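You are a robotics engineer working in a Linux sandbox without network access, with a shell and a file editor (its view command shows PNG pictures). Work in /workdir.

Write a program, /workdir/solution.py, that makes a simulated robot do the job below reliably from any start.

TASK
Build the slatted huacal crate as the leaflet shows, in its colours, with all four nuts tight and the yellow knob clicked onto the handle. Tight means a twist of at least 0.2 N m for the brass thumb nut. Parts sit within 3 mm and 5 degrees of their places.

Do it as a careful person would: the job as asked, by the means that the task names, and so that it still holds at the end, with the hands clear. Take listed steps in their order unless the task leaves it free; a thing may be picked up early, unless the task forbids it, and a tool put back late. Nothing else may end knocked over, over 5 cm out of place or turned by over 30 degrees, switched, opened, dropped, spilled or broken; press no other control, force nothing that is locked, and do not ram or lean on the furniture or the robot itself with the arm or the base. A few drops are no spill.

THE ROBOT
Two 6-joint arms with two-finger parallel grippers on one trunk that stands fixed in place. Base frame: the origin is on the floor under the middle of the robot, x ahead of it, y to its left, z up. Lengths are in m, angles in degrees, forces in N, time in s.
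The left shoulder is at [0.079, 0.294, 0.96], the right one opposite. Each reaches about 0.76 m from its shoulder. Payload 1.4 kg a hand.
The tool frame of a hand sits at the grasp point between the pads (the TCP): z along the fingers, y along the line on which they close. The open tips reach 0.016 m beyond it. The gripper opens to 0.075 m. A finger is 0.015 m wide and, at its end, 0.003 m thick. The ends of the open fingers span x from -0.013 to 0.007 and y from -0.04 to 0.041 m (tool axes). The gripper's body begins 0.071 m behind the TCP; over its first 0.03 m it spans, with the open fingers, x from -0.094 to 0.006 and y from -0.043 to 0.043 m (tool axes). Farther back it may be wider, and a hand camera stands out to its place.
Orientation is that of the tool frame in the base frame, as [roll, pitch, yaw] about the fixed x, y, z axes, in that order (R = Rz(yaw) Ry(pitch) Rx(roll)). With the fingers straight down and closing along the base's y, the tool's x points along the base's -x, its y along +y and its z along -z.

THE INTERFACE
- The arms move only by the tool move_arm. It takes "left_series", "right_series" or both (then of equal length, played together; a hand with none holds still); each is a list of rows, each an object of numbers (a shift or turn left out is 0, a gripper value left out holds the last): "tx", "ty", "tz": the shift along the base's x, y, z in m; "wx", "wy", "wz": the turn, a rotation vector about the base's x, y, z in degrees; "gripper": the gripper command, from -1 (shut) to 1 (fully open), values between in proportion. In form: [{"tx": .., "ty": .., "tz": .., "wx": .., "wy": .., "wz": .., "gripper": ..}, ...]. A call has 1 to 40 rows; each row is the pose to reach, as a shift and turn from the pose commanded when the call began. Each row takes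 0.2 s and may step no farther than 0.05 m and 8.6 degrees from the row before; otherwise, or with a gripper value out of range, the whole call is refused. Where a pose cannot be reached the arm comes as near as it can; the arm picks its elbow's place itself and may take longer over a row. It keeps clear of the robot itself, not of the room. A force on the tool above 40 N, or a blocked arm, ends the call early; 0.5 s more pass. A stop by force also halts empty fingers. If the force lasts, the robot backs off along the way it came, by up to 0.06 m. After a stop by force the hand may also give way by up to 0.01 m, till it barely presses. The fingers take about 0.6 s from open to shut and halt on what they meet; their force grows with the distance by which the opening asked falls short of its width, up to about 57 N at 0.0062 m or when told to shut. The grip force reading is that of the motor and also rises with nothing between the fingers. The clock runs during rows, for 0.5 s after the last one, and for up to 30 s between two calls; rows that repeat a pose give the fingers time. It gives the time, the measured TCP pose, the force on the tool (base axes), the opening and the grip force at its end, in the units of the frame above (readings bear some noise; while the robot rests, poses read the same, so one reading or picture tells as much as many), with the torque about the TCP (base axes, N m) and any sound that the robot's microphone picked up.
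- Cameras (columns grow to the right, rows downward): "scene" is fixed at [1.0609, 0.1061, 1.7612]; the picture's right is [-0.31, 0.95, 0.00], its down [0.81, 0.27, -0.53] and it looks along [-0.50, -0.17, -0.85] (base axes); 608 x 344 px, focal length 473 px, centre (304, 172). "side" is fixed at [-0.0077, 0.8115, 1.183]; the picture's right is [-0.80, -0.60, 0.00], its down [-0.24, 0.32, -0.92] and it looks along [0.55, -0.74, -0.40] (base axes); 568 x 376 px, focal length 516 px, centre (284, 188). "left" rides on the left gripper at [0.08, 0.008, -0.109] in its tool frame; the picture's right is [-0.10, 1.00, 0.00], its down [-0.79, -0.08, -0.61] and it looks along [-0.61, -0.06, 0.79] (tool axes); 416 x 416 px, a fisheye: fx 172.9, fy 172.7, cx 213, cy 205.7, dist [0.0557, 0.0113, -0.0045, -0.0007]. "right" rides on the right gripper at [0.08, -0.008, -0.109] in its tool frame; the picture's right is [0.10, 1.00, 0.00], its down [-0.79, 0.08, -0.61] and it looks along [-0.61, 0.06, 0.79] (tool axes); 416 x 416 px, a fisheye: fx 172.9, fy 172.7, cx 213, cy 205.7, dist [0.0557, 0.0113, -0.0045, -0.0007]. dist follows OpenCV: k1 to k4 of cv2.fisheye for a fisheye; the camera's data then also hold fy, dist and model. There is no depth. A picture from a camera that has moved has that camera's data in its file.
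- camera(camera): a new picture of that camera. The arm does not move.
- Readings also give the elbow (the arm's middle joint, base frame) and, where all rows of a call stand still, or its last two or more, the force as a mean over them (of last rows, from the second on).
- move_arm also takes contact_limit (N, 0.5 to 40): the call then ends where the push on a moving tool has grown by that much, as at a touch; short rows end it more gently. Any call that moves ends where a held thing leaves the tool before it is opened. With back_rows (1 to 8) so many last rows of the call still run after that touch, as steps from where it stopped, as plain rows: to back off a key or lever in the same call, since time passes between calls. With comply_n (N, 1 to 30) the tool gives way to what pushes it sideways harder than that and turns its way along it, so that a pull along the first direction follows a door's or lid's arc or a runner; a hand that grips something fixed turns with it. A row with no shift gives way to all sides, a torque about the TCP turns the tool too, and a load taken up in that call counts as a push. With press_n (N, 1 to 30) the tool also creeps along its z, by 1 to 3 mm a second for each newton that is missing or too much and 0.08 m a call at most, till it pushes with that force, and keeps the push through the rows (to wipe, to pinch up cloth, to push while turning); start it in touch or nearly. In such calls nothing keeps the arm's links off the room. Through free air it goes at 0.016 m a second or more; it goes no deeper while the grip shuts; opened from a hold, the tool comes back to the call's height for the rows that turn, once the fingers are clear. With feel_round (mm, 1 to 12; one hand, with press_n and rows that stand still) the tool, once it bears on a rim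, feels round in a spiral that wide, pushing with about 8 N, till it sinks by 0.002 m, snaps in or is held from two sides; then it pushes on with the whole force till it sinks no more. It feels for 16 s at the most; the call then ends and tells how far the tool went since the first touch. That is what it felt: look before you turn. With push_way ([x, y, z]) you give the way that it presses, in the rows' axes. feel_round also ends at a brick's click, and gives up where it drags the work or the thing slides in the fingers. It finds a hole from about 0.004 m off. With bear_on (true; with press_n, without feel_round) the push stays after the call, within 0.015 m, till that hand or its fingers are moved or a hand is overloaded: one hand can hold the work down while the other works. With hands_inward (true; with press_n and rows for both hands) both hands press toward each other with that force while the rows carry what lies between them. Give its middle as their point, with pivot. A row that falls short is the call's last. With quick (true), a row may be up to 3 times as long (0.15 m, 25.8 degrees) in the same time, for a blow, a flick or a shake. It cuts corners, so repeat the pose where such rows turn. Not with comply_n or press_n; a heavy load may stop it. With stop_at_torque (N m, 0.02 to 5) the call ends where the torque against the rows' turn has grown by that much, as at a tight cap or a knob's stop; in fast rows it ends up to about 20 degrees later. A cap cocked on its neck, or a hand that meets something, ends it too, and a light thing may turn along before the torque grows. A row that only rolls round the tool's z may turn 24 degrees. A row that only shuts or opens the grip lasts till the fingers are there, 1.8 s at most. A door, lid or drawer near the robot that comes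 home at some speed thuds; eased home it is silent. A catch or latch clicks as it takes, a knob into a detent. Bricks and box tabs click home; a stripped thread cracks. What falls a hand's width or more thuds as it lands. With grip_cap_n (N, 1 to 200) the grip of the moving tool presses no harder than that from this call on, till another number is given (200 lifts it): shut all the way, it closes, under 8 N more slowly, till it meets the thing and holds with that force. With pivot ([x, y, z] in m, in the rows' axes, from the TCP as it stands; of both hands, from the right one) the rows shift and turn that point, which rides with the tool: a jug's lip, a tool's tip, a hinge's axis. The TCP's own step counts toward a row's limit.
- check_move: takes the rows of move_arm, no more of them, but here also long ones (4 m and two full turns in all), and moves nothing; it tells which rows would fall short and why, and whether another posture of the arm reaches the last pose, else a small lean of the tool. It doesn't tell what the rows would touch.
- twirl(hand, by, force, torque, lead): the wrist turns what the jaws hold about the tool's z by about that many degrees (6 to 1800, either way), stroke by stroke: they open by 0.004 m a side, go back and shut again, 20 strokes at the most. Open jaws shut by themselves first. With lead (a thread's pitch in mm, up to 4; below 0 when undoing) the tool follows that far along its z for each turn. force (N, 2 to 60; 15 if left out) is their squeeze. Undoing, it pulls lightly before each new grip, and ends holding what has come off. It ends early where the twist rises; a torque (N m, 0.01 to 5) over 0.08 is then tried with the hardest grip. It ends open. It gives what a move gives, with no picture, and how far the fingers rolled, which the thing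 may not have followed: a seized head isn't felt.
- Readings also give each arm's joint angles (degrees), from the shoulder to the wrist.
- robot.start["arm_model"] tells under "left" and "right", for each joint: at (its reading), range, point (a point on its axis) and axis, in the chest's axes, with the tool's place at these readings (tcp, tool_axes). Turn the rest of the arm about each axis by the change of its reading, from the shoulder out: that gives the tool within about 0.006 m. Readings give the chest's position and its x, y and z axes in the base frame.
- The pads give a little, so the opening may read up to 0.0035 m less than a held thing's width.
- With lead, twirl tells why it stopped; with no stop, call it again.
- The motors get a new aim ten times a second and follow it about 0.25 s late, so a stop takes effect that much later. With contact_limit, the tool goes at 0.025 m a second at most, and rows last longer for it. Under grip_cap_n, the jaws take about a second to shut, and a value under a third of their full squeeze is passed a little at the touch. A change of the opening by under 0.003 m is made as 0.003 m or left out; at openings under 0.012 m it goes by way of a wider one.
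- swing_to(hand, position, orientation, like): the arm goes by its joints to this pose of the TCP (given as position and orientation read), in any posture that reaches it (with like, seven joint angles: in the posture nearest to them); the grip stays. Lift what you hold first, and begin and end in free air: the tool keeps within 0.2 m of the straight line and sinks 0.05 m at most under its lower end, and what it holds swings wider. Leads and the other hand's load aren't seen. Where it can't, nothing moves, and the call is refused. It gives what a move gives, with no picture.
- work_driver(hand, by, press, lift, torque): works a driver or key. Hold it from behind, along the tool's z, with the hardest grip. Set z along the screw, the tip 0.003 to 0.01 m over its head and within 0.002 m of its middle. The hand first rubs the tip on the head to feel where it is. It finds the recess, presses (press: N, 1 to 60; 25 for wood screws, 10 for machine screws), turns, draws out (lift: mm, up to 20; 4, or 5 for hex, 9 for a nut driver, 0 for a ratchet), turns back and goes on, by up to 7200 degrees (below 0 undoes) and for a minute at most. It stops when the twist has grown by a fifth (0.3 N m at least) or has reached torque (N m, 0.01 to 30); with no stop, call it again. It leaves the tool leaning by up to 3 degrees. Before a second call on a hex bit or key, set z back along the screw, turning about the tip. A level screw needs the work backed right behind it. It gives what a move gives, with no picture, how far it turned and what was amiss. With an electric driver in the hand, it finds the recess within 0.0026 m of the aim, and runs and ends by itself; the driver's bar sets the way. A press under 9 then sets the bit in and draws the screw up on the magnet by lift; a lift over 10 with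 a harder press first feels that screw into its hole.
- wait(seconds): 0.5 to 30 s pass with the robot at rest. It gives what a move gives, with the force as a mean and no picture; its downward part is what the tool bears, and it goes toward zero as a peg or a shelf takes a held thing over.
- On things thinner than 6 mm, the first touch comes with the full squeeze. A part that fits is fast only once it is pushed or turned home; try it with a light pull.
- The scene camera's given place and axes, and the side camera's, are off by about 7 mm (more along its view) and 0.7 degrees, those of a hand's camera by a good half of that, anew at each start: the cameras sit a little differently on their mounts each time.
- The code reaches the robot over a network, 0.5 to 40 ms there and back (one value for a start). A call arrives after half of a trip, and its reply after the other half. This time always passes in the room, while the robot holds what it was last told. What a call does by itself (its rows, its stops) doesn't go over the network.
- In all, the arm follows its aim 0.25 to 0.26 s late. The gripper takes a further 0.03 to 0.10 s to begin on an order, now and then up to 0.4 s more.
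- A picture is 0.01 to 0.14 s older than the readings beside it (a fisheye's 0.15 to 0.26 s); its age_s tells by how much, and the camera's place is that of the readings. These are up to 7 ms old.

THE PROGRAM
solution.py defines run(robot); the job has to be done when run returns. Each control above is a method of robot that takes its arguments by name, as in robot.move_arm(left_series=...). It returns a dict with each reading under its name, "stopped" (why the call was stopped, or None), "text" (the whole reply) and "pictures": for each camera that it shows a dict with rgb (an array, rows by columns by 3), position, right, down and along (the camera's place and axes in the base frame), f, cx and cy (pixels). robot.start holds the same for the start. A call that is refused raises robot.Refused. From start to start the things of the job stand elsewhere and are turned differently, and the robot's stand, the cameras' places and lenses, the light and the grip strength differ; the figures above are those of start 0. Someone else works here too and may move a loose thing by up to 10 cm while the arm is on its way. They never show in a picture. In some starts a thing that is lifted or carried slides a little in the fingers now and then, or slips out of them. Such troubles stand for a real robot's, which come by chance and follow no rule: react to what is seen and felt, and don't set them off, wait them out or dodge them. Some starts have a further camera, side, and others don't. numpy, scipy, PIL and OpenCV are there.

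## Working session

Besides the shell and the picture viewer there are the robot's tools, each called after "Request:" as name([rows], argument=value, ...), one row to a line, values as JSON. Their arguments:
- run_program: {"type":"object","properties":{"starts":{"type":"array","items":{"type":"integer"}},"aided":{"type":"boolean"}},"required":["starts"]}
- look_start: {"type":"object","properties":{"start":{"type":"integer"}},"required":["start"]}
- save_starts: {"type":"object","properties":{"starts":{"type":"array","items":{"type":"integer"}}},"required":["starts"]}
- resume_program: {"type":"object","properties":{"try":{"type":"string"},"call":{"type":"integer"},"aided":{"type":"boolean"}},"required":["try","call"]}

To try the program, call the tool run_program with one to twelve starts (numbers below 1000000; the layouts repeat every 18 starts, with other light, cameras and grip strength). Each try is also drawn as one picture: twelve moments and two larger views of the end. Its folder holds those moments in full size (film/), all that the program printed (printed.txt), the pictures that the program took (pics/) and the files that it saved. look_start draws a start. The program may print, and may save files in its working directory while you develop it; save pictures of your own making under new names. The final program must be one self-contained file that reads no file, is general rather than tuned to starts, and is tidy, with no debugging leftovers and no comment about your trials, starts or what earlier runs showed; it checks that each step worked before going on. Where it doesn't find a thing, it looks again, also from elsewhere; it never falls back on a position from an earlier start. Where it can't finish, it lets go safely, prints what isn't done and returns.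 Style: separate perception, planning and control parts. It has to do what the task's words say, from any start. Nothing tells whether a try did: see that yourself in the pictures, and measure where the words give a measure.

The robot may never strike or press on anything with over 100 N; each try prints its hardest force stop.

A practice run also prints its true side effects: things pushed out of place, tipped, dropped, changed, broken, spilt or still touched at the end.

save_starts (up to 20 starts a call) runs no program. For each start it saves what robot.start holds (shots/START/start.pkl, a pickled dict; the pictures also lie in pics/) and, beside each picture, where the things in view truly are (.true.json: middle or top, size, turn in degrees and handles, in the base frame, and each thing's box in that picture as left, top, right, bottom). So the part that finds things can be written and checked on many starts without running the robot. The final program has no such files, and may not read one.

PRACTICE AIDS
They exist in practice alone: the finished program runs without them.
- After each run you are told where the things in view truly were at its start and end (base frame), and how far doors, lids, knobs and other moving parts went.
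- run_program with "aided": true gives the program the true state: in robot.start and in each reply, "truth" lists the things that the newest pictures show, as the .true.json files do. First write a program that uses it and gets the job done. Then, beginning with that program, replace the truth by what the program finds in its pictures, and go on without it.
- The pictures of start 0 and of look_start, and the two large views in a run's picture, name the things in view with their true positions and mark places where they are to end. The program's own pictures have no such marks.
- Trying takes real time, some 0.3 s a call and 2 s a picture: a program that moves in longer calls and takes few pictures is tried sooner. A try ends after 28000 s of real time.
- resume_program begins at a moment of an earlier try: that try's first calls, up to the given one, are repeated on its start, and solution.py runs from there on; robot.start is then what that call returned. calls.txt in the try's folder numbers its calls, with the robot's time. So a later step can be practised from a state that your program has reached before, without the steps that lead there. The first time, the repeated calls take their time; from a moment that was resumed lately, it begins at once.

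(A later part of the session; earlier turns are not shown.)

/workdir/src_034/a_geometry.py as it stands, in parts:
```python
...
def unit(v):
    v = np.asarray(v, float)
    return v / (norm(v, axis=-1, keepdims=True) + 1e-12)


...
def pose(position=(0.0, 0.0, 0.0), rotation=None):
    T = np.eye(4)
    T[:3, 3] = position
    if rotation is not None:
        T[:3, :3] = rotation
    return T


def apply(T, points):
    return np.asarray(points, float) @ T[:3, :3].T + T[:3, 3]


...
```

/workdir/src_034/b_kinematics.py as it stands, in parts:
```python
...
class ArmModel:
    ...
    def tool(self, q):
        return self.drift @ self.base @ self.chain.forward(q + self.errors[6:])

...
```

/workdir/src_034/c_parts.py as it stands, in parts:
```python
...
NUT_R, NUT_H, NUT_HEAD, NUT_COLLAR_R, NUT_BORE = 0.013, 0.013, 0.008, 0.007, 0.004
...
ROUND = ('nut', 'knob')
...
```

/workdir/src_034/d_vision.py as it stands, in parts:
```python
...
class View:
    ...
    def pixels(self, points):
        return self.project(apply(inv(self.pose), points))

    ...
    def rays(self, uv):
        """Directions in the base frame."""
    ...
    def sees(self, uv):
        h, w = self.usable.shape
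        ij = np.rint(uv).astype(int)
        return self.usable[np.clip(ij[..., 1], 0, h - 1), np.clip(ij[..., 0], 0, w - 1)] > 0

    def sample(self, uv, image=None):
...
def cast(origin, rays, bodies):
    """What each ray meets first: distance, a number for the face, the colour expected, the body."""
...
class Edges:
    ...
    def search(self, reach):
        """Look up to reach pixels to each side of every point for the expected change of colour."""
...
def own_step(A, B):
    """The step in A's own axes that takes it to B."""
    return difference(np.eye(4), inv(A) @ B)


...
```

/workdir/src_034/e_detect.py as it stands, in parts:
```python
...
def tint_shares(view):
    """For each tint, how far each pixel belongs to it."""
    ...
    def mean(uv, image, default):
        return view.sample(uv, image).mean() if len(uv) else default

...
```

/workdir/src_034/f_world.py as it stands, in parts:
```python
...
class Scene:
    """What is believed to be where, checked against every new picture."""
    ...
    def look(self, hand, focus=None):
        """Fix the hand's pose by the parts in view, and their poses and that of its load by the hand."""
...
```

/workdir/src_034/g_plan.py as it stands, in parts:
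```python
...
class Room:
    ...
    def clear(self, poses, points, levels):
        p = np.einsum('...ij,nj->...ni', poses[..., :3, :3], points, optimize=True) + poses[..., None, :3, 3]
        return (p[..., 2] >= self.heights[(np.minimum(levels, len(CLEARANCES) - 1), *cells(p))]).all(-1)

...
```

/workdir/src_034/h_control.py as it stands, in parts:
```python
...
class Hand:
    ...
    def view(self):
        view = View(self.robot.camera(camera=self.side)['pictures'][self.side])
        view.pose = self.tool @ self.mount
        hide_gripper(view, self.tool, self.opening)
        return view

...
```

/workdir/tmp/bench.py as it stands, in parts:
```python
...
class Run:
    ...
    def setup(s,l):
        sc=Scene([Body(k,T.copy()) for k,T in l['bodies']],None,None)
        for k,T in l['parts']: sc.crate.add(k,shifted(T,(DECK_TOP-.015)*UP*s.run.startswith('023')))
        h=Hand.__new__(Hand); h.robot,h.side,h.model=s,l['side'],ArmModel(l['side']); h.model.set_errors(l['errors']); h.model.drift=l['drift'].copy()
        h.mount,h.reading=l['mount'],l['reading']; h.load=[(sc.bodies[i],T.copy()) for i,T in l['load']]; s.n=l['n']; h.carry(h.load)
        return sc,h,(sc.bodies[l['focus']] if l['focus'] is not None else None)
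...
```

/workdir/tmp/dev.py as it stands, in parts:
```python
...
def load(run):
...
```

```bash
cd /workdir && (for s in 100 92; do python3 tmp/replay.py 034_start$s; done > tmp/rp1.txt 2>&1 &) ; (for s in 101 98; do python3 tmp/replay.py 034_start$s; done > tmp/rp2.txt 2>&1 &) ; sed -n 1,160p src/d_vision.py; sed -n 262,370p src/d_vision.py; cat tmp/c1.py | head -50
```

```text
# --------------------------------------------------------------------------------------
# Perception: cameras and fitting shapes to pictures
# --------------------------------------------------------------------------------------

LUMA = np.array([0.299, 0.587, 0.114], np.float32)


class View:
    """One picture, its lens, and the camera's pose as given and as found."""

    def __init__(self, picture):
        self.rgb = np.asarray(picture['rgb'], np.float32)
        self.focal = np.array([picture['f'], picture.get('fy', picture['f'])])
        self.centre = np.array([picture['cx'], picture['cy']]) - 0.5
        self.dist = np.asarray(picture['dist']) if picture.get('model') == 'fisheye' else None
        u, _, vt = np.linalg.svd(np.column_stack([picture['right'], picture['down'], picture['along']]))
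        self.given = pose(picture['position'], u @ vt)
        self.pose = self.given.copy()
        h, w = self.rgb.shape[:2]
        self.usable = np.zeros((h, w), np.uint8)
        self.usable[3:-3, 3:-3] = 1
        if self.dist is not None:
            v, u = np.mgrid[:h, :w]
            self.usable[np.hypot(u - self.centre[0], v - self.centre[1]) > 0.485 * w] = 0
        self._balance()

    def _balance(self):
        """Take out brightness and colour cast: the table top gets its nominal colour."""
        x, y = np.mgrid[0.25:0.8:0.01, -0.65:0.65:0.01].reshape(2, -1)
        uv = self.pixels(np.column_stack([x, y, np.full(len(x), TABLE_Z)]))
        colours = self.sample(uv)[self.sees(uv)]
        r, g, b = colours.T
        colours = colours[(g > 1.1 * r) & (b > 0.78 * g) & (b < 1.08 * g) & (g > 45)]
        gain = COLOUR['table'] / np.median(colours, 0) if len(colours) > 30 else np.ones(3)
        self.ceiling = float(252 * gain.min())
        self.rgb = np.minimum(self.rgb * gain.astype(np.float32), self.ceiling)

    def _bend(self, theta):
        return theta * np.polyval(np.r_[self.dist[::-1], 1.0], theta * theta)

    def project(self, p):
        """Pixels of points given in the camera's frame."""
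        if self.dist is None:
            return self.centre + self.focal * p[..., :2] / np.maximum(p[..., 2:], 1e-3)
        r = np.hypot(p[..., :1], p[..., 1:2]) + 1e-12
        return self.centre + self.focal * p[..., :2] * (self._bend(np.minimum(np.arctan2(r, p[..., 2:]), 1.5)) / r)

    def pixels(self, points):
        return self.project(apply(inv(self.pose), points))

    def slopes(self, p):
        """Pixels, and how they move with the points (camera's frame)."""
        uv = self.project(p)
        return uv, np.stack([(self.project(p + 1e-5 * e) - uv) / 1e-5 for e in np.eye(3)], -1)

    def rays(self, uv):
        """Directions in the base frame."""
        xy = (np.asarray(uv, float) - self.centre) / self.focal
        if self.dist is None:
            d = unit(np.concatenate([xy, np.ones_like(xy[..., :1])], -1))
        else:
            r = norm(xy, axis=-1, keepdims=True) + 1e-12
            grid = np.linspace(0, 1.5, 600)
            theta = np.interp(r, self._bend(grid), grid)
            d = np.concatenate([xy / r * np.sin(theta), np.cos(theta)], -1)
        return d @ self.pose[:3, :3].T

    def sees(self, uv):
        h, w = self.usable.shape
        ij = np.rint(uv).astype(int)
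        return self.usable[np.clip(ij[..., 1], 0, h - 1), np.clip(ij[..., 0], 0, w - 1)] > 0

    def sample(self, uv, image=None):
        image = self.rgb if image is None else image
        if not uv.size:
            return np.zeros(uv.shape[:-1] + image.shape[2:], np.float32)
        grid = np.asarray(uv, np.float32).reshape(uv.shape[0], -1, 2)
        values = cv2.remap(image, grid, None, cv2.INTER_LINEAR, borderMode=cv2.BORDER_REPLICATE)
        return values.reshape(uv.shape[:-1] + image.shape[2:])


class Body:
    """A part, where it is believed to be and by how many quarter turns it has tipped. Its freedoms are in its own axes."""

    def __init__(self, kind, T, shape=None, tipped=0):
        self.kind, self.pose, self.tipped = kind, T, tipped
        self.shape = shape or (FALLEN[kind, tipped] if tipped else SHAPES[kind])
        self.doubt, self.parts, self.unsure = np.zeros(6), [], False

    def may_slide(self, distance, angle):
        self.doubt = np.array([distance, distance, 0.0, 0.0, 0.0,
                               0.0 if self.kind in ROUND and self.tipped != 1 else angle])
        return self

    @property
    def position(self):
        return self.pose[:3, 3]


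def cast(origin, rays, bodies):
    """What each ray meets first: distance, a number for the face, the colour expected, the body."""
    n = len(rays)
    depth = (TABLE_Z - origin[2]) / np.minimum(rays[:, 2], -1e-3)
    face, owner = np.zeros(n, int), np.full(n, -1)
    colour = np.tile(np.array(COLOUR['table'], float), (n, 1))
    number = 0
    for index, body in enumerate(bodies):
        R, towards = body.pose[:3, :3], body.position - origin
        near = np.flatnonzero(towards @ towards - np.maximum(rays @ towards, 0) ** 2 < (body.shape.radius + 0.003) ** 2)
        if not len(near):
            continue
        o, d = -towards @ R, rays[near] @ R
        d[d == 0] = 1e-9

        def enter(hit, t, normal, side, paint):
            hit = hit & (t > 0) & (t < depth[near])
            i = near[hit]
            depth[i], face[i], owner[i] = t[hit], number + side[hit], index
            colour[i] = np.outer(0.55 + 0.45 * np.maximum(normal[hit] @ R[2], 0), paint)

        for centre, half, paint in body.shape.boxes:
            middle, spread = (centre - o) / d, half / np.abs(d)
            side = (middle - spread).argmax(1)
            t = (middle - spread).max(1)
            number += 4
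            enter(t < (middle + spread).min(1), t, -np.eye(3)[side] * np.sign(d), side, paint)
        for centre, axis, radius, half, paint, _ in body.shape.cylinders:
            oa, da = (o - centre) @ axis, d @ axis
            op, dp = o - centre - oa * axis, d - np.outer(da, axis)
            a, b = 1 - da * da + 1e-12, dp @ op
            square = b * b - a * (op @ op - radius ** 2)
            root = np.sqrt(np.maximum(square, 0))
            wall, cap = (-b - root) / a, -oa / da - half / np.abs(da)
            t, side = np.maximum(wall, cap), (cap > wall).astype(int)
            normal = np.where(side[:, None], -np.outer(np.sign(da), axis), (op + t[:, None] * dp) / radius)
            number += 4
            enter((square > 0) & (t < np.minimum((root - b) / a, -oa / da + half / np.abs(da))), t, normal, side, paint)
        for centre, axis, radius in body.shape.holes:
            offset = o + depth[near, None] * d - centre
            i = near[(owner[near] == index) & (np.abs(offset @ axis) < 1e-4) & ((offset ** 2).sum(1) < radius ** 2)]
            number += 1
            face[i] = -number
            colour[i] *= 0.25
    return depth, face, colour, owner


def edge_points(body, eye):
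    """Points (body's frame), tangents and kinds of the edges that face a camera at eye."""
    eye = apply(inv(body.pose), eye)
    e = body.shape.edges
    sight = unit(eye - e[:, :3])
    facing = np.maximum((sight * e[:, 6:9]).sum(1), (sight * e[:, 9:12]).sum(1))
    e = e[facing > np.where(e[:, 12] == EDGE, 0.05, 0.25)]
    points, tangents, kinds = [e[:, :3]], [e[:, 3:6]], [e[:, 12]]
    for centre, axis, radius, half, _, count in body.shape.cylinders:
        out = eye - centre - ((eye - centre) @ axis) * axis
        c = radius / norm(out)
        if c < 0.8:
            along = centre + np.outer((2 * np.arange(count) + 1 - count) * half / count, axis)


def own_step(A, B):
    """The step in A's own axes that takes it to B."""
    return difference(np.eye(4), inv(A) @ B)


def fit_views(views, shown, camera_spread, reaches, others=(), edge_type=Edges):
    """Move the cameras (within their covariance) and the bodies (within their doubts) till the edges meet the pictures."""
    bodies = list(dict.fromkeys(body for group in shown for body in group))
    movers = list(views) + bodies
    priors = [m.pose.copy() for m in movers]
    spread = block_diag(camera_spread, *(np.diag(b.doubt ** 2) for b in bodies))
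    free = np.flatnonzero(np.diag(spread) > 0)
    stiffness = np.linalg.inv(spread[np.ix_(free, free)])
    for round_, reach in enumerate(reaches):
        if round_ in (0, len(reaches) - 2):
            edges = [edge_type(view, group, others) for view, group in zip(views, shown)]
        for e in edges:
            e.search(reach)
        for scale in (0.6 * reach, 0.35 * reach, 0.3 * reach):
            information, pull = np.zeros_like(spread), np.zeros(len(spread))
            for k, e in enumerate(edges):
                misfit, slopes = e.equations()
                weight = e.found * e.weight / (1 + (misfit / scale) ** 2) ** 2 / 0.7 ** 2
                for i, body in enumerate(e.bodies):
                    own = e.owner == i
                    at = (6 * np.array([[k], [movers.index(body)]]) + np.arange(6)).ravel()
                    information[np.ix_(at, at)] += slopes[own].T @ (slopes[own] * weight[own, None])
                    pull[at] += slopes[own].T @ (weight * misfit)[own]
            strayed = np.concatenate([own_step(p, m.pose) for p, m in zip(priors, movers)])[free]
            step = np.zeros(len(spread))
            step[free] = -np.linalg.solve(information[np.ix_(free, free)] + stiffness, pull[free] + stiffness @ strayed)
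            for mover, s in zip(movers, step.reshape(-1, 6)):
                mover.pose = mover.pose @ pose(s[:3], rot(s[3:]))
    return edges


def fit(view, bodies, camera_doubt=(0, 0), reaches=(5, 3, 2, 1.5), others=(), edge_type=Edges):
    """The same for one view, whose camera is in doubt by a distance and an angle."""
    return fit_views([view], [bodies], np.diag(np.repeat(camera_doubt, 3) ** 2.0), reaches, others, edge_type)[0]


# --------------------------------------------------------------------------------------
# Perception: the hand in its own camera
# --------------------------------------------------------------------------------------

# A finger's outline (mm, from its pad): down its back, round the tip, up its inner edge.
FINGER_OUTLINE = np.array([(7.9, 19.0, -44.9), (8.0, 11.0, -26.3), (7.8, 6.3, -14.4), (7.6, 2.8, 6.2), (7.7, 1.7, 11.2),
                           (6.3, 0.8, 14.0), (4.3, 0.3, 15.1), (-5.0, 0.1, 14.8), (-18.0, -0.1, -1.3),
                           (-55.9, 2.4, -44.2)]) / 1000
FINGER_ROOT = np.array([(-90, 2, -62), (8, 3, -66), (9, 23.5, -66), (9, 23.5, -56)]) / 1000


def fingers(points, opening):
    """The points of one finger, on both fingers."""
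    return [(points + (0, opening / 2, 0)) * (1, side, 1) for side in (1, -1)]


class Silhouette(Edges):
    """An outline that nothing hides, dark on one side of its way and light on the other."""

    def __init__(self, view, bodies, others=()):
        self.view, self.bodies = view, bodies
        edges = bodies[0].shape.edges
        self.local, self.tangent, self.kind = edges[:, :3], edges[:, 3:6], edges[:, 12].astype(int)
        self.owner, self.weight = np.zeros(len(edges), int), np.ones(len(edges))
        self.before, self.after = np.full((len(edges), 3), 45.0), np.full((len(edges), 3), 95.0)


def outlined(T, outlines):
    shape = Shape()
    for outline in outlines:
        for a, b in zip(outline, outline[1:]):
            shape.line(a, b, (UP, UP), spacing=0.0015)
    return Body('outline', T, shape.done())


def camera_mount(view, tool, opening):
    """The camera's true pose on the hand, from where its picture shows both open fingers."""
    one, other = fingers(FINGER_OUTLINE, opening)
    hand, fits = outlined(tool, [one, other[::-1]]), []
    for shift in itertools.product((0, 0.006, -0.006), (0, 0.006, -0.006), (0, 0.009, -0.009)):
        view.pose = view.given @ pose(shift)
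        (matched,), (shown,) = fit(view, [hand], (0.003, 0.005), (9, 7, 5, 3, 2, 1.5), edge_type=Silhouette).agreement()
        fits.append((min(matched, 0.85 * shown), view.pose))
    return inv(tool) @ max(fits, key=lambda pair: pair[0])[1]


def tip_shift(view, rod):
    """How far the held rod's tip is from where it is thought to be, by its round end against the dark lug."""
    expected = rod.pose @ pose(ROD_TIP)
    tip = outlined(expected, [[ROD_R * rot_x(a)[:, 2] for a in np.radians(np.arange(-110, 111, 10))]])
    tip.doubt[1:3] = 0.004
    matched, shown = fit(view, [tip], reaches=(4, 2.5, 1.5, 1.5), edge_type=Silhouette).agreement()
    log('      tip', (own_step(expected, tip.pose)[[2, 1]] * 1e3).round(1), matched, shown)  # dev
    return own_step(expected, tip.pose)[:3] * (matched[0] > 0.8 * shown[0])


def hide_gripper(view, tool, opening):
    """Mark the part of a hand camera's picture that the gripper covers."""
    mask = np.zeros_like(view.usable)
    palm = [(0.008, y, -0.054) for y in np.linspace(-0.045, 0.045, 7)] + [(0.03, 0.07, -0.16), (0.03, -0.07, -0.16)]
    for outline in fingers(np.vstack([FINGER_OUTLINE, FINGER_ROOT]), opening) + [np.array(palm)]:
        cv2.fillPoly(mask, [np.rint(view.pixels(apply(tool, outline))).astype(np.int32)], 1)
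    view.usable[cv2.dilate(mask, np.ones((5, 5))) > 0] = 0
exec(open('/workdir/tmp/bench.py').read())
R=Run(sys.argv[1]); ims=[]
for n in map(int,sys.argv[2:]):
    l=R.at(n); sc,h,f=R.setup(l); h.forget_tilt(); v=h.view(); s=2; box=np.array([0,0,416,416])
    im=draw(v,None,s); wire(im,v,sc.crate,s,box,(255,0,255)); ims.append(im)
    print(n,'prior',state_of(sc.crate.pose),'after',state_of(l['after'][1]), 'cam',(v.pose[:3,3]))
    im=draw(v,None,s); v.pose=l['after'][0]@h.mount; sc.crate.pose=l['after'][1]; wire(im,v,sc.crate,s,box,(0,255,255)); ims.append(im)
cv2.imwrite('/workdir/tmp/a.png',np.vstack([np.hstack(ims[i:i+2]) for i in range(0,len(ims),2)]))
```

```bash
cd /workdir && cat src/e_detect.py
```

```text
# --------------------------------------------------------------------------------------
# Perception: finding parts by their colours
# --------------------------------------------------------------------------------------

# A typical colour, and the spread of log(R/G), log(B/G) and log(brightness) about it.
TINT = {'table': ((98, 128, 121), (0.07, 0.05, 0.3)), 'wood': ((208, 184, 124), (0.06, 0.08, 0.19)),
        'red': ((198, 76, 73), (0.24, 0.1, 0.24)), 'white': ((236, 246, 236), (0.06, 0.06, 0.16)),
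        'green': ((84, 166, 92), (0.13, 0.15, 0.24)), 'blue': ((37, 64, 106), (0.12, 0.14, 0.45)),
        'rod': ((126, 88, 58), (0.09, 0.1, 0.28)), 'yellow': ((152, 131, 46), (0.1, 0.25, 0.45))}
CELL = 0.003


@functools.lru_cache(1)
def tint_shares(view):
    """For each tint, how far each pixel belongs to it."""
    def features(rgb):
        c = np.log(rgb + np.float32(8))
        return c[..., 0] - c[..., 1], c[..., 2] - c[..., 1], np.log(rgb.sum(-1) / 3 + 1)

    seen, likeness = features(view.rgb), {}
    for name, (colour, spreads) in TINT.items():
        plain, bright = (features(np.minimum(np.float32(colour) * k, view.ceiling)) for k in (1.0, 1.25))
        lows, highs = np.minimum(plain, bright), np.maximum(plain, bright)
        highs[2] = plain[2]
        likeness[name] = np.exp(-0.5 * sum(((f - np.clip(f, low, high)) / np.float32(spread)) ** 2
                                           for f, low, high, spread in zip(seen, lows, highs, spreads)))
    total = sum(likeness.values()) + np.float32(0.004)
    return {name: value / total for name, value in likeness.items()}


def grid(xs, ys):
    return [(x, y) for x in xs for y in ys]


def stencil(kind):
    """A lying part's tint and height, points that should show that tint, and points around that should not."""
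    if kind == 'floor':
        x, y = POST_X + DECK_RIM, POST_Y + DECK_RIM
        inside = grid(np.linspace(0.01 - x, x - 0.01, 8), np.linspace(0.01 - y, y - 0.01, 5))
        outside = grid(np.linspace(-x, x, 8),
                       (y + 0.012, -y - 0.012)) + grid((x + 0.012, -x - 0.012), np.linspace(-y, y, 6))
        return 'wood', DECK_TOP, inside, outside
    if kind in ROUND:
        ring = np.array([(math.cos(a), math.sin(a)) for a in np.arange(10) * math.pi / 5])
        return 'yellow', NUT_H, 0.008 * ring, 0.024 * ring
    if kind == 'rod':
        end = ROD_L / 2 - 0.007
        inside = grid(np.linspace(-end, end, 14), (0,)) + grid((-end,), (0.007, -0.007))
        outside = grid(np.linspace(0.03 - end, end - 0.04, 6),
                       (0.016, -0.016)) + grid((end, end - 0.01), (0.011, -0.011))
        return 'rod', ROD_Z + 0.002, inside, outside + grid((end + 0.018, -end - 0.022), (0, 0))
    if kind == 'rest':
        end = REST_L / 2 - 0.008
        outside = grid(np.linspace(-end, end, 6), (0.03, -0.03)) + grid((end + 0.022, -end - 0.022), (0.014, -0.014))
        return 'wood', 0.008, grid(np.linspace(-end, end, 10), (0.014, -0.014)), outside
    half = POST_Y if kind in ('short', 'blue') else POST_X
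    inside = grid(np.linspace(0.01 - half, half - 0.01, 10),
                  (0.004, -0.004)) + grid((half + 0.007, -half - 0.007), (0.005, -0.005))
    sides = (half, half - 0.015, 0.015 - half, -half) if kind == 'blue' else np.linspace(-half, half, 6)
    outside = grid(sides, (0.021, -0.021)) + grid((half + 0.024, -half - 0.024), (0.005, 0, -0.005))
    return 'wood' if kind == 'short' else kind, SLAT_H, inside, outside


def sightings(view, kind, reach, least=0.45):
    """Rough poses, best first, at which the picture looks like a part of this kind on the table."""
    tint, height, inside, outside = stencil(kind)
    xs, ys = (a[np.abs(a - c) < reach + 0.13]
              for a, c in zip((np.arange(0.05, 0.98, CELL), np.arange(-0.92, 0.92, CELL)), view.pose[:2, 3]))
    x, y = np.meshgrid(xs, ys, indexing='ij')
    uv = view.pixels(np.stack([x, y, np.full(x.shape, TABLE_Z + height)], -1))
    seen = view.sees(uv).astype(np.float32)
    share = view.sample(uv, tint_shares(view)[tint]) * seen
    near = np.hypot(x - view.pose[0, 3], y - view.pose[1, 3]) < reach
    size, stride = (25, 3) if kind == 'floor' else (11, 2) if kind == 'rest' else (5, 1)
    chosen = near & (cv2.blur(share, (size, size)) > (0.3 if kind in ('rod', 'rest') else 0.45))
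    centres = np.argwhere(chosen)
    centres = centres[(centres % stride == 0).all(1) & (centres.sum(1) % 2 == 0)]
    if not len(centres):
        return []
    pad = 50
    share, unseen = np.pad(share, pad), np.pad(1 - seen, pad, constant_values=1)
    spoil, width = (1.2 * share + 0.4 * unseen).ravel(), share.shape[1]
    yaws = np.radians(np.arange(0, 1 if kind in ROUND else 360 if kind == 'rod' else 180, 5))
    places = (centres + pad) @ (width, 1)
    scores = np.zeros((len(yaws), len(centres)))
    for row, yaw in zip(scores, yaws):
        a, b = (np.rint(np.array(p) @ rot_z(yaw)[:2, :2].T / CELL).astype(int) @ (width, 1) for p in (inside, outside))
        row[:] = (share.ravel()[places + a[:, None]] + 0.3 * unseen.ravel()[places + a[:, None]]).mean(0)
        hopeful = row > least
        row[hopeful] -= spoil[places[hopeful] + b[:, None]].mean(0)
    best, found = scores.max(0), []
    room = (0.1, 0.1) if kind == 'floor' else (0.018, 0.018) if kind in ROUND else (0.06, 0.016)
    while best.max() > least and len(found) < KIT[kind] + 4:
        k = best.argmax()
        T = pose((xs[centres[k, 0]], ys[centres[k, 1]], TABLE_Z), rot_z(yaws[scores[:, k].argmax()]))
        found.append(T)
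        best[(np.abs((centres - centres[k]) * CELL @ T[:2, :2]) < room).all(1)] = 0
    return found


def looks_right(view, body, others):
    """Whether the body shows its own colour, its holes are dark and, lying loose, it has the table around it."""
    tint, height, inside, outside = stencil(body.kind)
    eye = view.pose[:3, 3]

    def visible(points, owner):
        uv = view.pixels(apply(body.pose, points))
        return uv[view.sees(uv) & (cast(eye, view.rays(uv), [body] + others)[3] == owner)]

    def level(points, z):
        return np.column_stack([points, np.full(len(points), z)])

    def mean(uv, image, default):
        return view.sample(uv, image).mean() if len(uv) else default

    shares, luma = tint_shares(view), view.rgb @ LUMA
    own = visible(level(inside, height), 0)
    if len(own) < 0.4 * len(inside) or mean(own, shares[tint], 0) < 0.5:
        return False
    if mean(visible(level(1.15 * np.array(outside), 0), -1), shares['table'], 1) < 0.35:
        return False
    holes = [centre for centre, axis, _ in body.shape.holes if axis[2] > 0]
    if body.kind == 'knob' and not body.tipped:
        return mean(visible([(0, 0, KNOB_H + KNOB_CAP_H)], 0), luma, 0) > 0.93 * mean(own, luma, 0)
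    return not holes or mean(visible(holes, 0), luma, math.inf) < 0.88 * max(mean(own, luma, 0), 90 * (tint == 'blue'))


def overlap(a, b):
    """Whether two lying parts would take up the same room."""
    if {a.kind, b.kind} == {'rod', 'rest'}:
        return False
    for one, other in ((a, b), (b, a)):
        points = apply(inv(other.pose) @ one.pose, np.pad(stencil(one.kind)[2], ((0, 0), (0, 1))))
        if (np.abs(points[:, :2]) < np.abs(other.shape.edges[:, :2]).max(0)).all(1).mean() > 0.25:
            return True
    return False


def ways_to_lie(kind, T, eye):
    """A part that has fallen to about this pose, on each of its sides."""
    turns, ahead = 12 if kind in ROUND else 2, unit((T[:3, 3] - eye) * (1, 1, 0))
    ways = [(0, 0), (2, 0)] + [(1, 2 * math.pi * k / turns) for k in range(turns)]
    return [Body(kind, shifted(T, shift * ahead) @ pose(rotation=rot_z(yaw)), tipped=tipped).may_slide(0.008, 0.3)
            for tipped, yaw in ways if not tipped or (kind, tipped) in FALLEN for shift in (-0.004, 0.002, 0.008)]


def find(view, kinds, known=(), reach=0.42, fallen=()):
    """The parts of these kinds that lie on the table in this view, apart from the known ones; fallen kinds on any side."""
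    eye, rated = view.pose[:3, 3], []
    for kind in kinds:
        for T in sightings(view, kind, reach, 0.35 if kind in fallen else 0.45):
            if any(overlap(Body(kind, T), other) for other in known):
                continue
            if kind not in fallen:
                body = Body(kind, T).may_slide(0.008, 0.08)
                (matched,), (shown,) = fit(view, [body], reaches=(6, 3, 2, 1.5), others=known).agreement()
                rated += [(matched ** 3 / shown ** 2, body)] if matched > max(0.5 * shown, 12) else []
            elif kind not in ROUND or cast(eye, unit([T[:3, 3] + NUT_H * UP - eye]), known)[3][0] < 0:
                for body in ways_to_lie(kind, T, eye):
                    (matched,), (shown,) = fit(view, [body], reaches=(4, 3, 2, 1.5), others=known).agreement()
                    rated += [(matched / (shown + 10), body)] if matched > max(0.4 * shown, 15) else []
    found = []
    for _, body in sorted(rated, key=lambda pair: -pair[0]):
        if not any(overlap(body, other) for other in found) and looks_right(view, body, found + list(known)):
            found.append(body)
    return found


def rough_slats(view):
    """The floor and the slats that a view clearly shows, free to follow its camera over the table."""
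    found = []
    for kind in dict.fromkeys(('floor',) + LAYERS):
        for T in sightings(view, kind, 0.35, 0.6)[:KIT[kind]]:
            body = Body(kind, T).may_slide(0.05, 0.15)
            if not any(overlap(body, other) for other in found):
                found.append(body)
    return found


def hues(rgb):
    """The number of the table's or slats' colour that each colour is nearest to, whatever its brightness."""
    def chroma(c):
        c = np.log(np.asarray(c, np.float32) + 8)
        return c[..., ::2] - c[..., 1:2]

    known = chroma([TINT[name][0] for name in ('table', 'wood', 'red', 'white', 'green', 'blue')])
    return ((chroma(rgb)[..., None, :] - known) ** 2).sum(-1).argmin(-1)


def hue_picture(view, load):
    """The hue of each pixel, or -1 where the gripper or its load is in the way."""
    hidden = np.zeros_like(view.usable)
    for body in load:
        outline = cv2.convexHull(np.rint(view.pixels(apply(body.pose, body.shape.edges[:, :3]))).astype(np.int32))
        cv2.fillConvexPoly(hidden, outline, 1)
    return np.where(view.usable > cv2.dilate(hidden, np.ones((7, 7))), hues(view.rgb), -1)


def hue_scores(view, picture, body, steps):
    """How well the body and the table round it show their colours if it has slid by each of these steps (x, y, yaw)."""
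    eye, corners = view.pose[:3, 3], body.shape.edges[:, :3]
    low, high = corners.min(0) - (0.025, 0.025, 0.01), corners.max(0) + (0.025, 0.025, 0)
    rays = unit(apply(body.pose, np.random.default_rng(0).uniform(low, high, (1200, 3))) - eye)
    depth, _, colour, _ = cast(eye, rays, [body])
    points = eye + depth[:, None] * rays - body.position
    near = norm(points[:, :2], axis=1) < body.shape.radius + 0.08
    points, expected, scores = points[near], hues(colour[near]), []
    for part in np.array_split(steps, 1 + len(steps) // 400):
        xy = placed(part, points)
        uv = view.pixels(np.dstack([xy, np.broadcast_to(points[:, 2], xy.shape[:2])]) + body.position)
        column, row = np.moveaxis(np.clip(np.rint(uv).astype(int), 0, np.array(picture.shape[::-1]) - 1), -1, 0)
        seen = picture[row, column]
        scores.append(((seen == expected).sum(1) + 10) / ((seen >= 0).sum(1) + 30))
    return np.concatenate(scores)


def slide_steps(distance, count, angle, turns):
    shifts = np.linspace(-distance, distance, 2 * count + 1)
    return np.stack(np.meshgrid(shifts, shifts, np.linspace(-angle, angle, 2 * turns + 1)), -1).reshape(-1, 3)


def slid(T, step):
    return displaced(T, np.array([step[0], step[1], 0, 0, 0, step[2]]))


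def align_by_colour(view, picture, crate):
    """The edges of stacked slats all look alike, so their colours have to tell which one is which."""
    steps = slide_steps(0.012, 3, 0.04, 1)
    crate.pose = slid(crate.pose, steps[(hue_scores(view, picture, crate, steps) - 0.025 * steps.any(1)).argmax()])


def fit_aside(view, picture, body, others):
    """Long edges still fit a body that has slid along them, so the fit is tried to each side as long as that gets better."""
    def attempt(camera, T):
        view.pose, body.pose = camera, T
        (matched,), (shown,) = fit(view, [body], (0.002, 0), (4, 2), others).agreement()
        colours = hue_scores(view, picture, body, np.zeros((1, 3)))[0] if body.parts else 0
        return matched / (shown + 10) + colours, view.pose, body.pose

    best, ways = attempt(view.pose, body.pose), 0.012 * np.vstack([np.eye(3)[:2], -np.eye(3)[:2]])
    for _ in range(3):
        aside = max((attempt(best[1], best[2] @ pose(way)) for way in ways), key=lambda result: result[0])
        if aside[0] < best[0] + 0.02:
            break
        log('      aside %.2f %.2f' % (best[0], aside[0]), (own_step(best[2], aside[2])[:2] * 1e3).round())  # dev
        best = aside
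    _, view.pose, body.pose = best


def relocate(view, picture, body):
    """A few copies of a body at those poses, up to a hand's width and more away, at which it best shows its colours."""
    steps = slide_steps(0.13, 11, 0.75, 5)
    scores = hue_scores(view, picture, body, steps) - 0.2 * norm(steps * (1, 1, 0.1), axis=1)
    copies = []
    for _ in range(3):
        step = steps[scores.argmax()]
        scores[norm((steps - step) * (1, 1, 0.1), axis=1) < 0.035] = -np.inf
        copies.append(Body(body.kind, slid(body.pose, step), body.shape).may_slide(0.008, 0.08))
        for near in (slide_steps(0.018, 3, 0.13, 2), slide_steps(0.006, 2, 0.04, 2)):
            finer = hue_scores(view, picture, copies[-1], near) - 0.2 * norm(near * (1, 1, 0.1), axis=1)
            copies[-1].pose = slid(copies[-1].pose, near[finer.argmax()])
    return copies
```

```bash
cd /workdir && cat tmp/bench.py; sleep 150; cat tmp/rp1.txt tmp/rp2.txt; ls bench
```

```text
exec(open('/workdir/tmp/dev.py').read())
def log(*a): pass
class Run:
    def __init__(s,run):
        s.run=run; s.looks=pickle.load(open(f'/workdir/bench/{run}/looks.pkl','rb')); s.pics={}; s.truth={}
        f=open(f'/workdir/runs/{run}/log.pkl','rb')
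        while True:
            try: n,name,kw,r=pickle.load(f)
            except EOFError: break
            if name=='camera': s.pics[n]=r['pictures']; s.truth[n]=r.get('truth')
    def camera(s,camera):
        p=dict(s.pics[s.n][camera]); p['rgb']=cv2.imdecode(p['png'],1); return {'pictures':{camera:p}}
    def at(s,n): return next(l for l in s.looks if l['n']==n)
    def setup(s,l):
        sc=Scene([Body(k,T.copy()) for k,T in l['bodies']],None,None)
        for k,T in l['parts']: sc.crate.add(k,shifted(T,(DECK_TOP-.015)*UP*s.run.startswith('023')))
        h=Hand.__new__(Hand); h.robot,h.side,h.model=s,l['side'],ArmModel(l['side']); h.model.set_errors(l['errors']); h.model.drift=l['drift'].copy()
        h.mount,h.reading=l['mount'],l['reading']; h.load=[(sc.bodies[i],T.copy()) for i,T in l['load']]; s.n=l['n']; h.carry(h.load)
        return sc,h,(sc.bodies[l['focus']] if l['focus'] is not None else None)
    def series(s,name):
        out=[]; last=None
        for l in s.looks:
            if name in l['chain'] and l['load']:
                if l['chain'][1]==name or last is None: out.append([])
                out[-1].append(l); last=l
            else: last=None
        return out
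    def things(s,n,name): return [t for t in s.truth[n] if t['name'].startswith(name)]
STARTS=(2,3,5,7,10,12,13,16,17)
The crate is built.
calls 1473
034_start101 263 1470 143.139561213
023_start10
023_start12
023_start13
023_start16
023_start17
023_start2
023_start3
023_start5
023_start7
024_start17
024_start2
025_start21
025_start23
025_start35
027_start36
027_start37
027_start40
027_start42
027_start44
027_start45
027_start46
027_start47
027_start48
027_start49
027_start50
027_start51
030_start54
030_start56
030_start57
030_start59
030_start60
030_start61
030_start62
030_start64
030_start65
030_start66
030_start70
030_start71
034_start100
034_start101
034_start98
sv
```

```bash
cd /workdir && cat > tmp/nc.py <<'E'
exec(open('/workdir/tmp/bench.py').read())
def brass(view, body, others):
    middle = np.array([0,0,NUT_H/2])
    uv = view.pixels(apply(body.pose, middle + 0.75*(body.shape.edges[:, :3]-middle)))
    uv = uv[view.sees(uv) & (cast(view.pose[:3, 3], view.rays(uv), [body] + others)[3] == 0)]
    return (view.sample(uv, tint_shares(view)['yellow']).mean() if len(uv) else -1), len(uv)
old=Scene._look_at_load; rec=[]
def new(self,hand,view,others):
    body,hold=hand.load[0]; body.pose=hand.tool@hold; b0=brass(view,body,others); p0=body.pose.copy()
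    old(self,hand,view,others); d=own_step(p0,body.pose)[:3]; b1=brass(view,body,others)
    sight=unit(apply(inv(p0),view.pose[:3,3])-(0,0,NUT_H/2)); rec.append((b0,b1,d*1e3,norm(np.cross(d,sight))*1e3))
Scene._look_at_load=new
for run in sys.argv[1:]:
    R=Run(run)
    for l in R.looks:
        if l['load'] and l['bodies'][l['load'][0][0]][0] in ROUND:
            sc,h,f=R.setup(l); sc.fallen=set(); rec.clear(); sc.look(h,f)
            for b0,b1,d,c in rec: print(run[9:],l['n'],h.load[0][0].kind,'%.2f(%d) -> %.2f(%d)'%(*b0,*b1),d.round(1),'across %.1f'%c, '***'*int(c>2.5))
E
cat tmp/rp1.txt tmp/rp2.txt; time python3 tmp/nc.py 034_start100 034_start101
```

```text
The crate is built.
calls 1473
034_start101 263 1470 143.139561213Traceback (most recent call last):
  File "/workdir/tmp/nc.py", line 14, in <module>
    R=Run(run)
  File "<string>", line 5, in __init__
FileNotFoundError: [Errno 2] No such file or directory: '/workdir/bench/034_start100/looks.pkl'

real	0m1.135s
user	0m0.558s
sys	0m0.071s
```

```bash
cd /workdir && sleep 20; cat tmp/rp1.txt tmp/rp2.txt; time python3 tmp/nc.py 034_start100 034_start101
```

```text
Setback: the nut part is not where it was
Setback: the floor part is not where it was
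Setback: a nut is not where it should be
Setback: the nut part is not where it was
The crate is built.
calls 1723
034_start100 299 1720 182.805783987
The crate is built.
calls 1473
034_start101 263 1470 143.139561213
100 66 nut 0.52(57) -> 0.55(56) [-0.9  0.   0. ] across 0.8 
100 168 nut 0.67(62) -> 0.68(61) [-1.2 -0.1 -0. ] across 1.0 
100 690 nut 0.73(64) -> 0.76(60) [-5.9  0.1  3.8] across 0.9 
100 693 nut 0.74(60) -> 0.73(60) [ 0.1  0.1 -0. ] across 0.1 
100 700 nut 0.72(62) -> 0.77(62) [-0.7  0.1 -0. ] across 0.5 
100 827 nut 0.75(59) -> 0.79(56) [-7.2  0.1  4.8] across 1.0 
100 830 nut 0.79(56) -> 0.79(55) [0.  0.1 0. ] across 0.1 
100 833 nut 0.78(55) -> 0.78(55) [-0.1  0.   0. ] across 0.0 
100 836 nut 0.77(55) -> 0.77(55) [0. 0. 0.] across 0.0 
100 843 nut 0.79(57) -> 0.78(54) [-5.   0.2  4.1] across 0.3 
100 968 nut 0.55(58) -> 0.66(59) [-1.6  0.1 -0. ] across 1.0 
100 971 nut 0.73(59) -> 0.72(59) [-0. -0.  0.] across 0.0 
100 974 nut 0.68(59) -> 0.65(55) [-4.2 -0.1  4. ] across 0.4 
100 977 nut 0.63(55) -> 0.64(53) [ 0.2 -0.1 -0. ] across 0.2 
100 983 nut 0.68(60) -> 0.70(60) [-0.6 -0.   0. ] across 0.4 
100 1140 nut 0.74(62) -> 0.74(62) [0. 0. 0.] across 0.0 
100 1143 nut 0.67(45) -> 0.69(45) [ 0.9 -0.   0.1] across 0.4 
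100 1146 nut 0.72(47) -> 0.77(48) [-1.  -0.  -7.3] across 7.2 ***
100 1149 nut 0.73(42) -> 0.74(42) [-0.4 -0.  -0. ] across 0.2 
100 1152 nut 0.70(46) -> 0.70(46) [-0. -0.  0.] across 0.0 
100 1155 nut 0.75(52) -> 0.75(52) [ 0.2 -0.   0. ] across 0.1 
100 1161 nut 0.80(52) -> 0.77(62) [16.6  0.   2.4] across 8.3 ***
100 1243 nut 0.91(63) -> 0.91(63) [0.2 0.  0. ] across 0.1 
100 1290 nut 0.67(56) -> 0.83(57) [-3.2  0.1 -0.1] across 2.1 
100 1292 nut 0.84(57) -> 0.84(56) [-0.2  0.  -0. ] across 0.2 
100 1295 nut 0.84(56) -> 0.84(56) [ 0.1 -0.1 -0. ] across 0.1 
100 1298 nut 0.84(56) -> 0.84(56) [-0.1 -0.  -0. ] across 0.1 
100 1301 nut 0.84(56) -> 0.84(57) [-0. -0.  0.] across 0.0 
100 1307 nut 0.83(56) -> 0.83(56) [0.2 0.  0. ] across 0.1 
100 1622 knob 0.98(45) -> 0.98(45) [ 0.9  0.1 -0. ] across 0.7 
100 1659 knob 0.80(45) -> 0.80(45) [-0.1  0.   0. ] across 0.1 
100 1662 knob 0.79(45) -> 0.80(44) [0.2 0.1 0. ] across 0.2 
100 1665 knob 0.81(44) -> 0.83(43) [0.  0.1 0. ] across 0.1 
100 1668 knob 0.83(43) -> 0.83(43) [0.  0.1 0. ] across 0.1 
100 1671 knob 0.84(43) -> 0.85(42) [-0.  0.  0.] across 0.0 
100 1673 knob 0.84(42) -> 0.86(41) [0. 0. 0.] across 0.0 
101 658 nut 0.67(59) -> 0.69(59) [-0.4 -0.   0. ] across 0.2 
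101 661 nut 0.72(59) -> 0.73(58) [-0.1 -0.   0. ] across 0.1 
101 664 nut 0.73(58) -> 0.68(58) [0.9 0.  0. ] across 0.6 
101 666 nut 0.66(58) -> 0.65(58) [0.1 0.1 0. ] across 0.1 
101 672 nut 0.66(59) -> 0.67(60) [-0.2 -0.   0. ] across 0.1 
101 775 nut 0.82(63) -> 0.84(60) [-5.9  0.1  4.1] across 0.5 
101 777 nut 0.83(60) -> 0.83(61) [0.1 0.1 0. ] across 0.1 
101 779 nut 0.84(61) -> 0.84(61) [-0.  0.  0.] across 0.0 
101 784 nut 0.83(61) -> 0.84(61) [-0.3  0.   0. ] across 0.2 
101 899 nut 0.74(64) -> 0.78(63) [-1.1  0.  -0. ] across 0.7 
101 902 nut 0.76(63) -> 0.74(64) [1.2 0.  0. ] across 0.8 
101 905 nut 0.76(64) -> 0.76(64) [ 0. -0.  0.] across 0.0 
101 907 nut 0.74(64) -> 0.74(64) [0. 0. 0.] across 0.0 
101 914 nut 0.75(62) -> 0.75(62) [-0.  0.  0.] across 0.0 
101 1017 nut 0.62(54) -> 0.61(54) [1.1 0.  0.1] across 0.4 
101 1020 nut 0.71(14) -> 0.71(14) [ 0.1 -0.   0. ] across 0.0 
101 1023 nut 0.61(24) -> 0.62(24) [0.1 0.  0. ] across 0.1 
101 1025 nut 0.57(20) -> 0.57(20) [0.1 0.  0. ] across 0.0 
101 1032 nut 0.58(25) -> 0.69(23) [-14.4   0.    3.2] across 1.6 
101 1377 knob 0.96(44) -> 0.95(44) [ 0.4  0.1 -0. ] across 0.4 
101 1416 knob 0.77(46) -> 0.78(46) [-0.3  0.   0. ] across 0.3 
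101 1418 knob 0.69(46) -> 0.72(44) [0.2 0.1 0. ] across 0.2 
101 1420 knob 0.74(44) -> 0.74(44) [0.1 0.1 0. ] across 0.1 
real	1m6.620s
user	0m45.143s
sys	0m0.428s
```

```bash
cd /workdir && grep -n "def find_post" -A18 src_031/i_skills.py; cat > tmp/np.py <<'E'
import re,glob,sys
for d in sorted(glob.glob('/workdir/runs/03[14]_*')):
    out=[]; cur=None; lean=None
    for l in open(d+'/dev.txt'):
        m=re.match(r'pick \w+ nut .* grasp \S+ (\d+)',l)
        if m: lean=m.group(1)
        if l.startswith('nut '): cur=['L'+lean]; out.append(cur); n=0
        elif re.match(r'\S',l): cur=None
        if cur is None: continue
        if 'slipped' in l: cur.append('s')
        m=re.search(r'peck \[(.*?)\] \[(.*?)\] \[(.*?)\]',l)
        if m:
            a,o,f=([float(x) for x in g.split()] for g in m.groups())
            if a[1]==5: cur.append('e%.1f/%.0fN'%(o[2],f[2])); n=0
            else:
                n+=1
                if o[2]<-2.7: cur.append('#%d(%.1f)'%(n,o[2]))
    print(d[-11:].replace('_start',':'),' | '.join(' '.join(c) for c in out))
E
python3 tmp/np.py
```

```text
261:    def find_post(self, hand, place):
262-        """A first touch beside the bore tells how low the nut hangs; then try here and there till it sinks."""
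263-        crate, body = self.scene.crate, hand.load[0][0]
264-        for _ in range(3):
265-            self.watch(hand, crate)
266-            self.line_up(hand, place, THREAD + 0.006)
267-            height = self.peck(hand, place, THREAD, (0, 0.005))
268-            sight = body.position + NUT_H / 2 * UP - (hand.tool @ hand.mount)[:3, 3]
269-            hand.carry([(body, inv(hand.tool) @ shifted(body.pose,
270-                                                        -np.clip(height, -0.005, 0.007) * sight / sight[2]))])
271-            hand.move(shifted(hand.tool, 0.008 * UP), 0.004)
272-            hand.approach(self.tool_for(hand, place, THREAD + 0.006))
273-            self.watch(hand, crate)
274-            if any(self.peck(hand, place, THREAD, aside) < -0.0027 for aside in SEARCH):
275-                return
276-            hand.move(shifted(hand.tool, 0.012 * UP), 0.004)
277-        raise Setback('a nut would not go on its post')
278-
279-    def start_nut(self, hand, seat):
031:72 L18 s e3.5/7N s #9(-3.1) | L18 s e3.9/9N #1(-5.0) | L18 e-0.5/3N #3(-5.3) | L32 s e1.8/4N #3(-4.5)
031:73 L18 s e2.1/6N #1(-5.4) | L18 s e1.9/6N #1(-3.2) | L18 e-0.7/1N #1(-5.2) | L39 s e1.7/3N #1(-3.7)
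031:76 L18 s e2.1/6N #8(-5.3) | L18 e-1.3/6N #3(-5.4) | L18 e-1.4/3N #9(-4.3) | L39 e1.0/0N #8(-5.0)
031:78 L18 e-0.5/3N #11(-4.5) | L18 s e1.6/6N #5(-5.8) | L18 s e1.6/7N s #1(-3.4) | L32 s e2.2/2N #8(-5.8)
031:79 L18 e0.7/6N #3(-5.0) | L18 e-0.5/3N #1(-4.1) | L18 e-0.1/3N #1(-4.8) | L32 s e1.9/2N #1(-5.1)
031:81 L18 e1.8/6N #1(-4.6) | L18 e0.7/1N #1(-4.9) | L18 e-0.1/3N #2(-6.2) | L32 s e1.7/3N #1(-4.3)
031:82 L18 e1.3/5N #2(-4.7) | L18 e-0.9/2N #3(-5.0) | L18 | L18 e2.0/6N #3(-4.7) | L18 e-1.9/2N #6(-5.1)
031:84 L18 e1.7/5N s #3(-3.8) | L18 s e1.0/3N #1(-5.1) | L18 e0.4/3N #1(-4.5) | L32 e-2.5/1N #3(-5.3)
031:85 L18 e-0.6/0N #5(-4.7) | L18 e1.6/7N #2(-4.6) | L18 s e1.3/4N #1(-5.5) | L32 s | L32 e1.3/4N #2(-4.5)
031:86 L18 | L18 e1.6/6N s e3.4/6N #1(-4.8) | L18 | L18 e2.2/5N s #3(-3.3) | L39 | L18 e1.1/5N s #9(-3.8) | L39 e-0.5/1N #8(-5.1)
031:87 L18 s e3.7/7N #8(-4.9) | L18 s e0.3/4N #1(-5.1) | L18 e-0.3/5N #1(-5.0) | L25 s e1.9/4N #1(-3.3)
031:89 L18 e-1.9/2N #6(-5.0) | L18 s e1.7/5N #1(-5.0) | L18 e-1.8/2N #3(-4.3) | L32 s e2.9/6N s e2.9/5N #1(-4.6)
34:100 L18 s e4.8/9N #5(-4.9) | L18 s e3.3/6N s #3(-5.3) | L18 s e4.4/8N #12(-2.9) | L39 s e-4.6/-0N s #8(-3.3) | L18 e-1.3/2N #3(-5.3)
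34:101 L18 e1.1/4N #1(-5.1) | L18 s e2.8/7N #1(-4.8) | L18 e-2.1/2N #1(-5.1) | L39 e-2.1/2N s #4(-2.8)
034:90 L18 e3.2/5N s #1(-5.5) | L18 e-1.3/1N #1(-5.5) | L18 e1.0/8N #2(-4.7) | L25 e-0.5/1N #1(-5.5)
034:91 L18 e1.6/7N #2(-5.2) | L18 e-1.3/3N #1(-3.3) | L18 e-2.6/1N #1(-5.6) | L32 e0.2/3N #2(-4.6)
034:92 L18 e0.9/7N s #1(-5.3) | L18 s e3.3/6N s s e4.3/10N s s e4.1/8N | L18 e0.6/5N #1(-5.0) | L18 e-1.7/2N #9(-4.6) | L39 e-2.3/1N e-0.0/1N #9(-4.4)
034:93 L18 s e4.2/11N #2(-4.6) | L18 s e2.8/6N #5(-4.9) | L18 e-1.2/3N #1(-6.0) | L32 s e2.4/2N #1(-4.9)
034:94 L18 e1.1/5N #1(-4.5) | L18 s e0.8/4N #1(-3.1) | L18 s e-0.3/3N #1(-5.1) | L18 e-0.8/3N #1(-5.3)
034:95 L18 s e4.2/10N #2(-5.1) | L18 s e0.5/4N #1(-5.0) | L18 e-1.6/3N #2(-5.7) | L39 e0.4/3N #2(-5.2)
034:96 L18 e-0.1/6N #1(-5.4) | L18 e-1.3/3N #3(-5.0) | L18 e-1.6/3N e-0.3/4N #3(-5.0) | L32 s e1.3/2N #2(-5.0)
034:97 L18 s e3.0/11N #1(-4.9) | L18 s e2.5/6N #1(-5.1) | L18 | L18 e-3.0/1N #1(-4.4) | L25 s e1.8/3N #1(-5.1)
034:98 L18 s e4.6/7N s #1(-5.2) | L18 s e2.1/4N s #5(-4.7) | L18 e-0.4/1N #3(-5.0) | L32 e-1.2/2N #2(-5.1)
034:99 L18 s e2.1/8N s #2(-4.6) | L18 e1.8/7N #1(-5.0) | L18 e-1.4/2N #1(-5.4) | L18 s e0.3/2N #1(-4.7)
```

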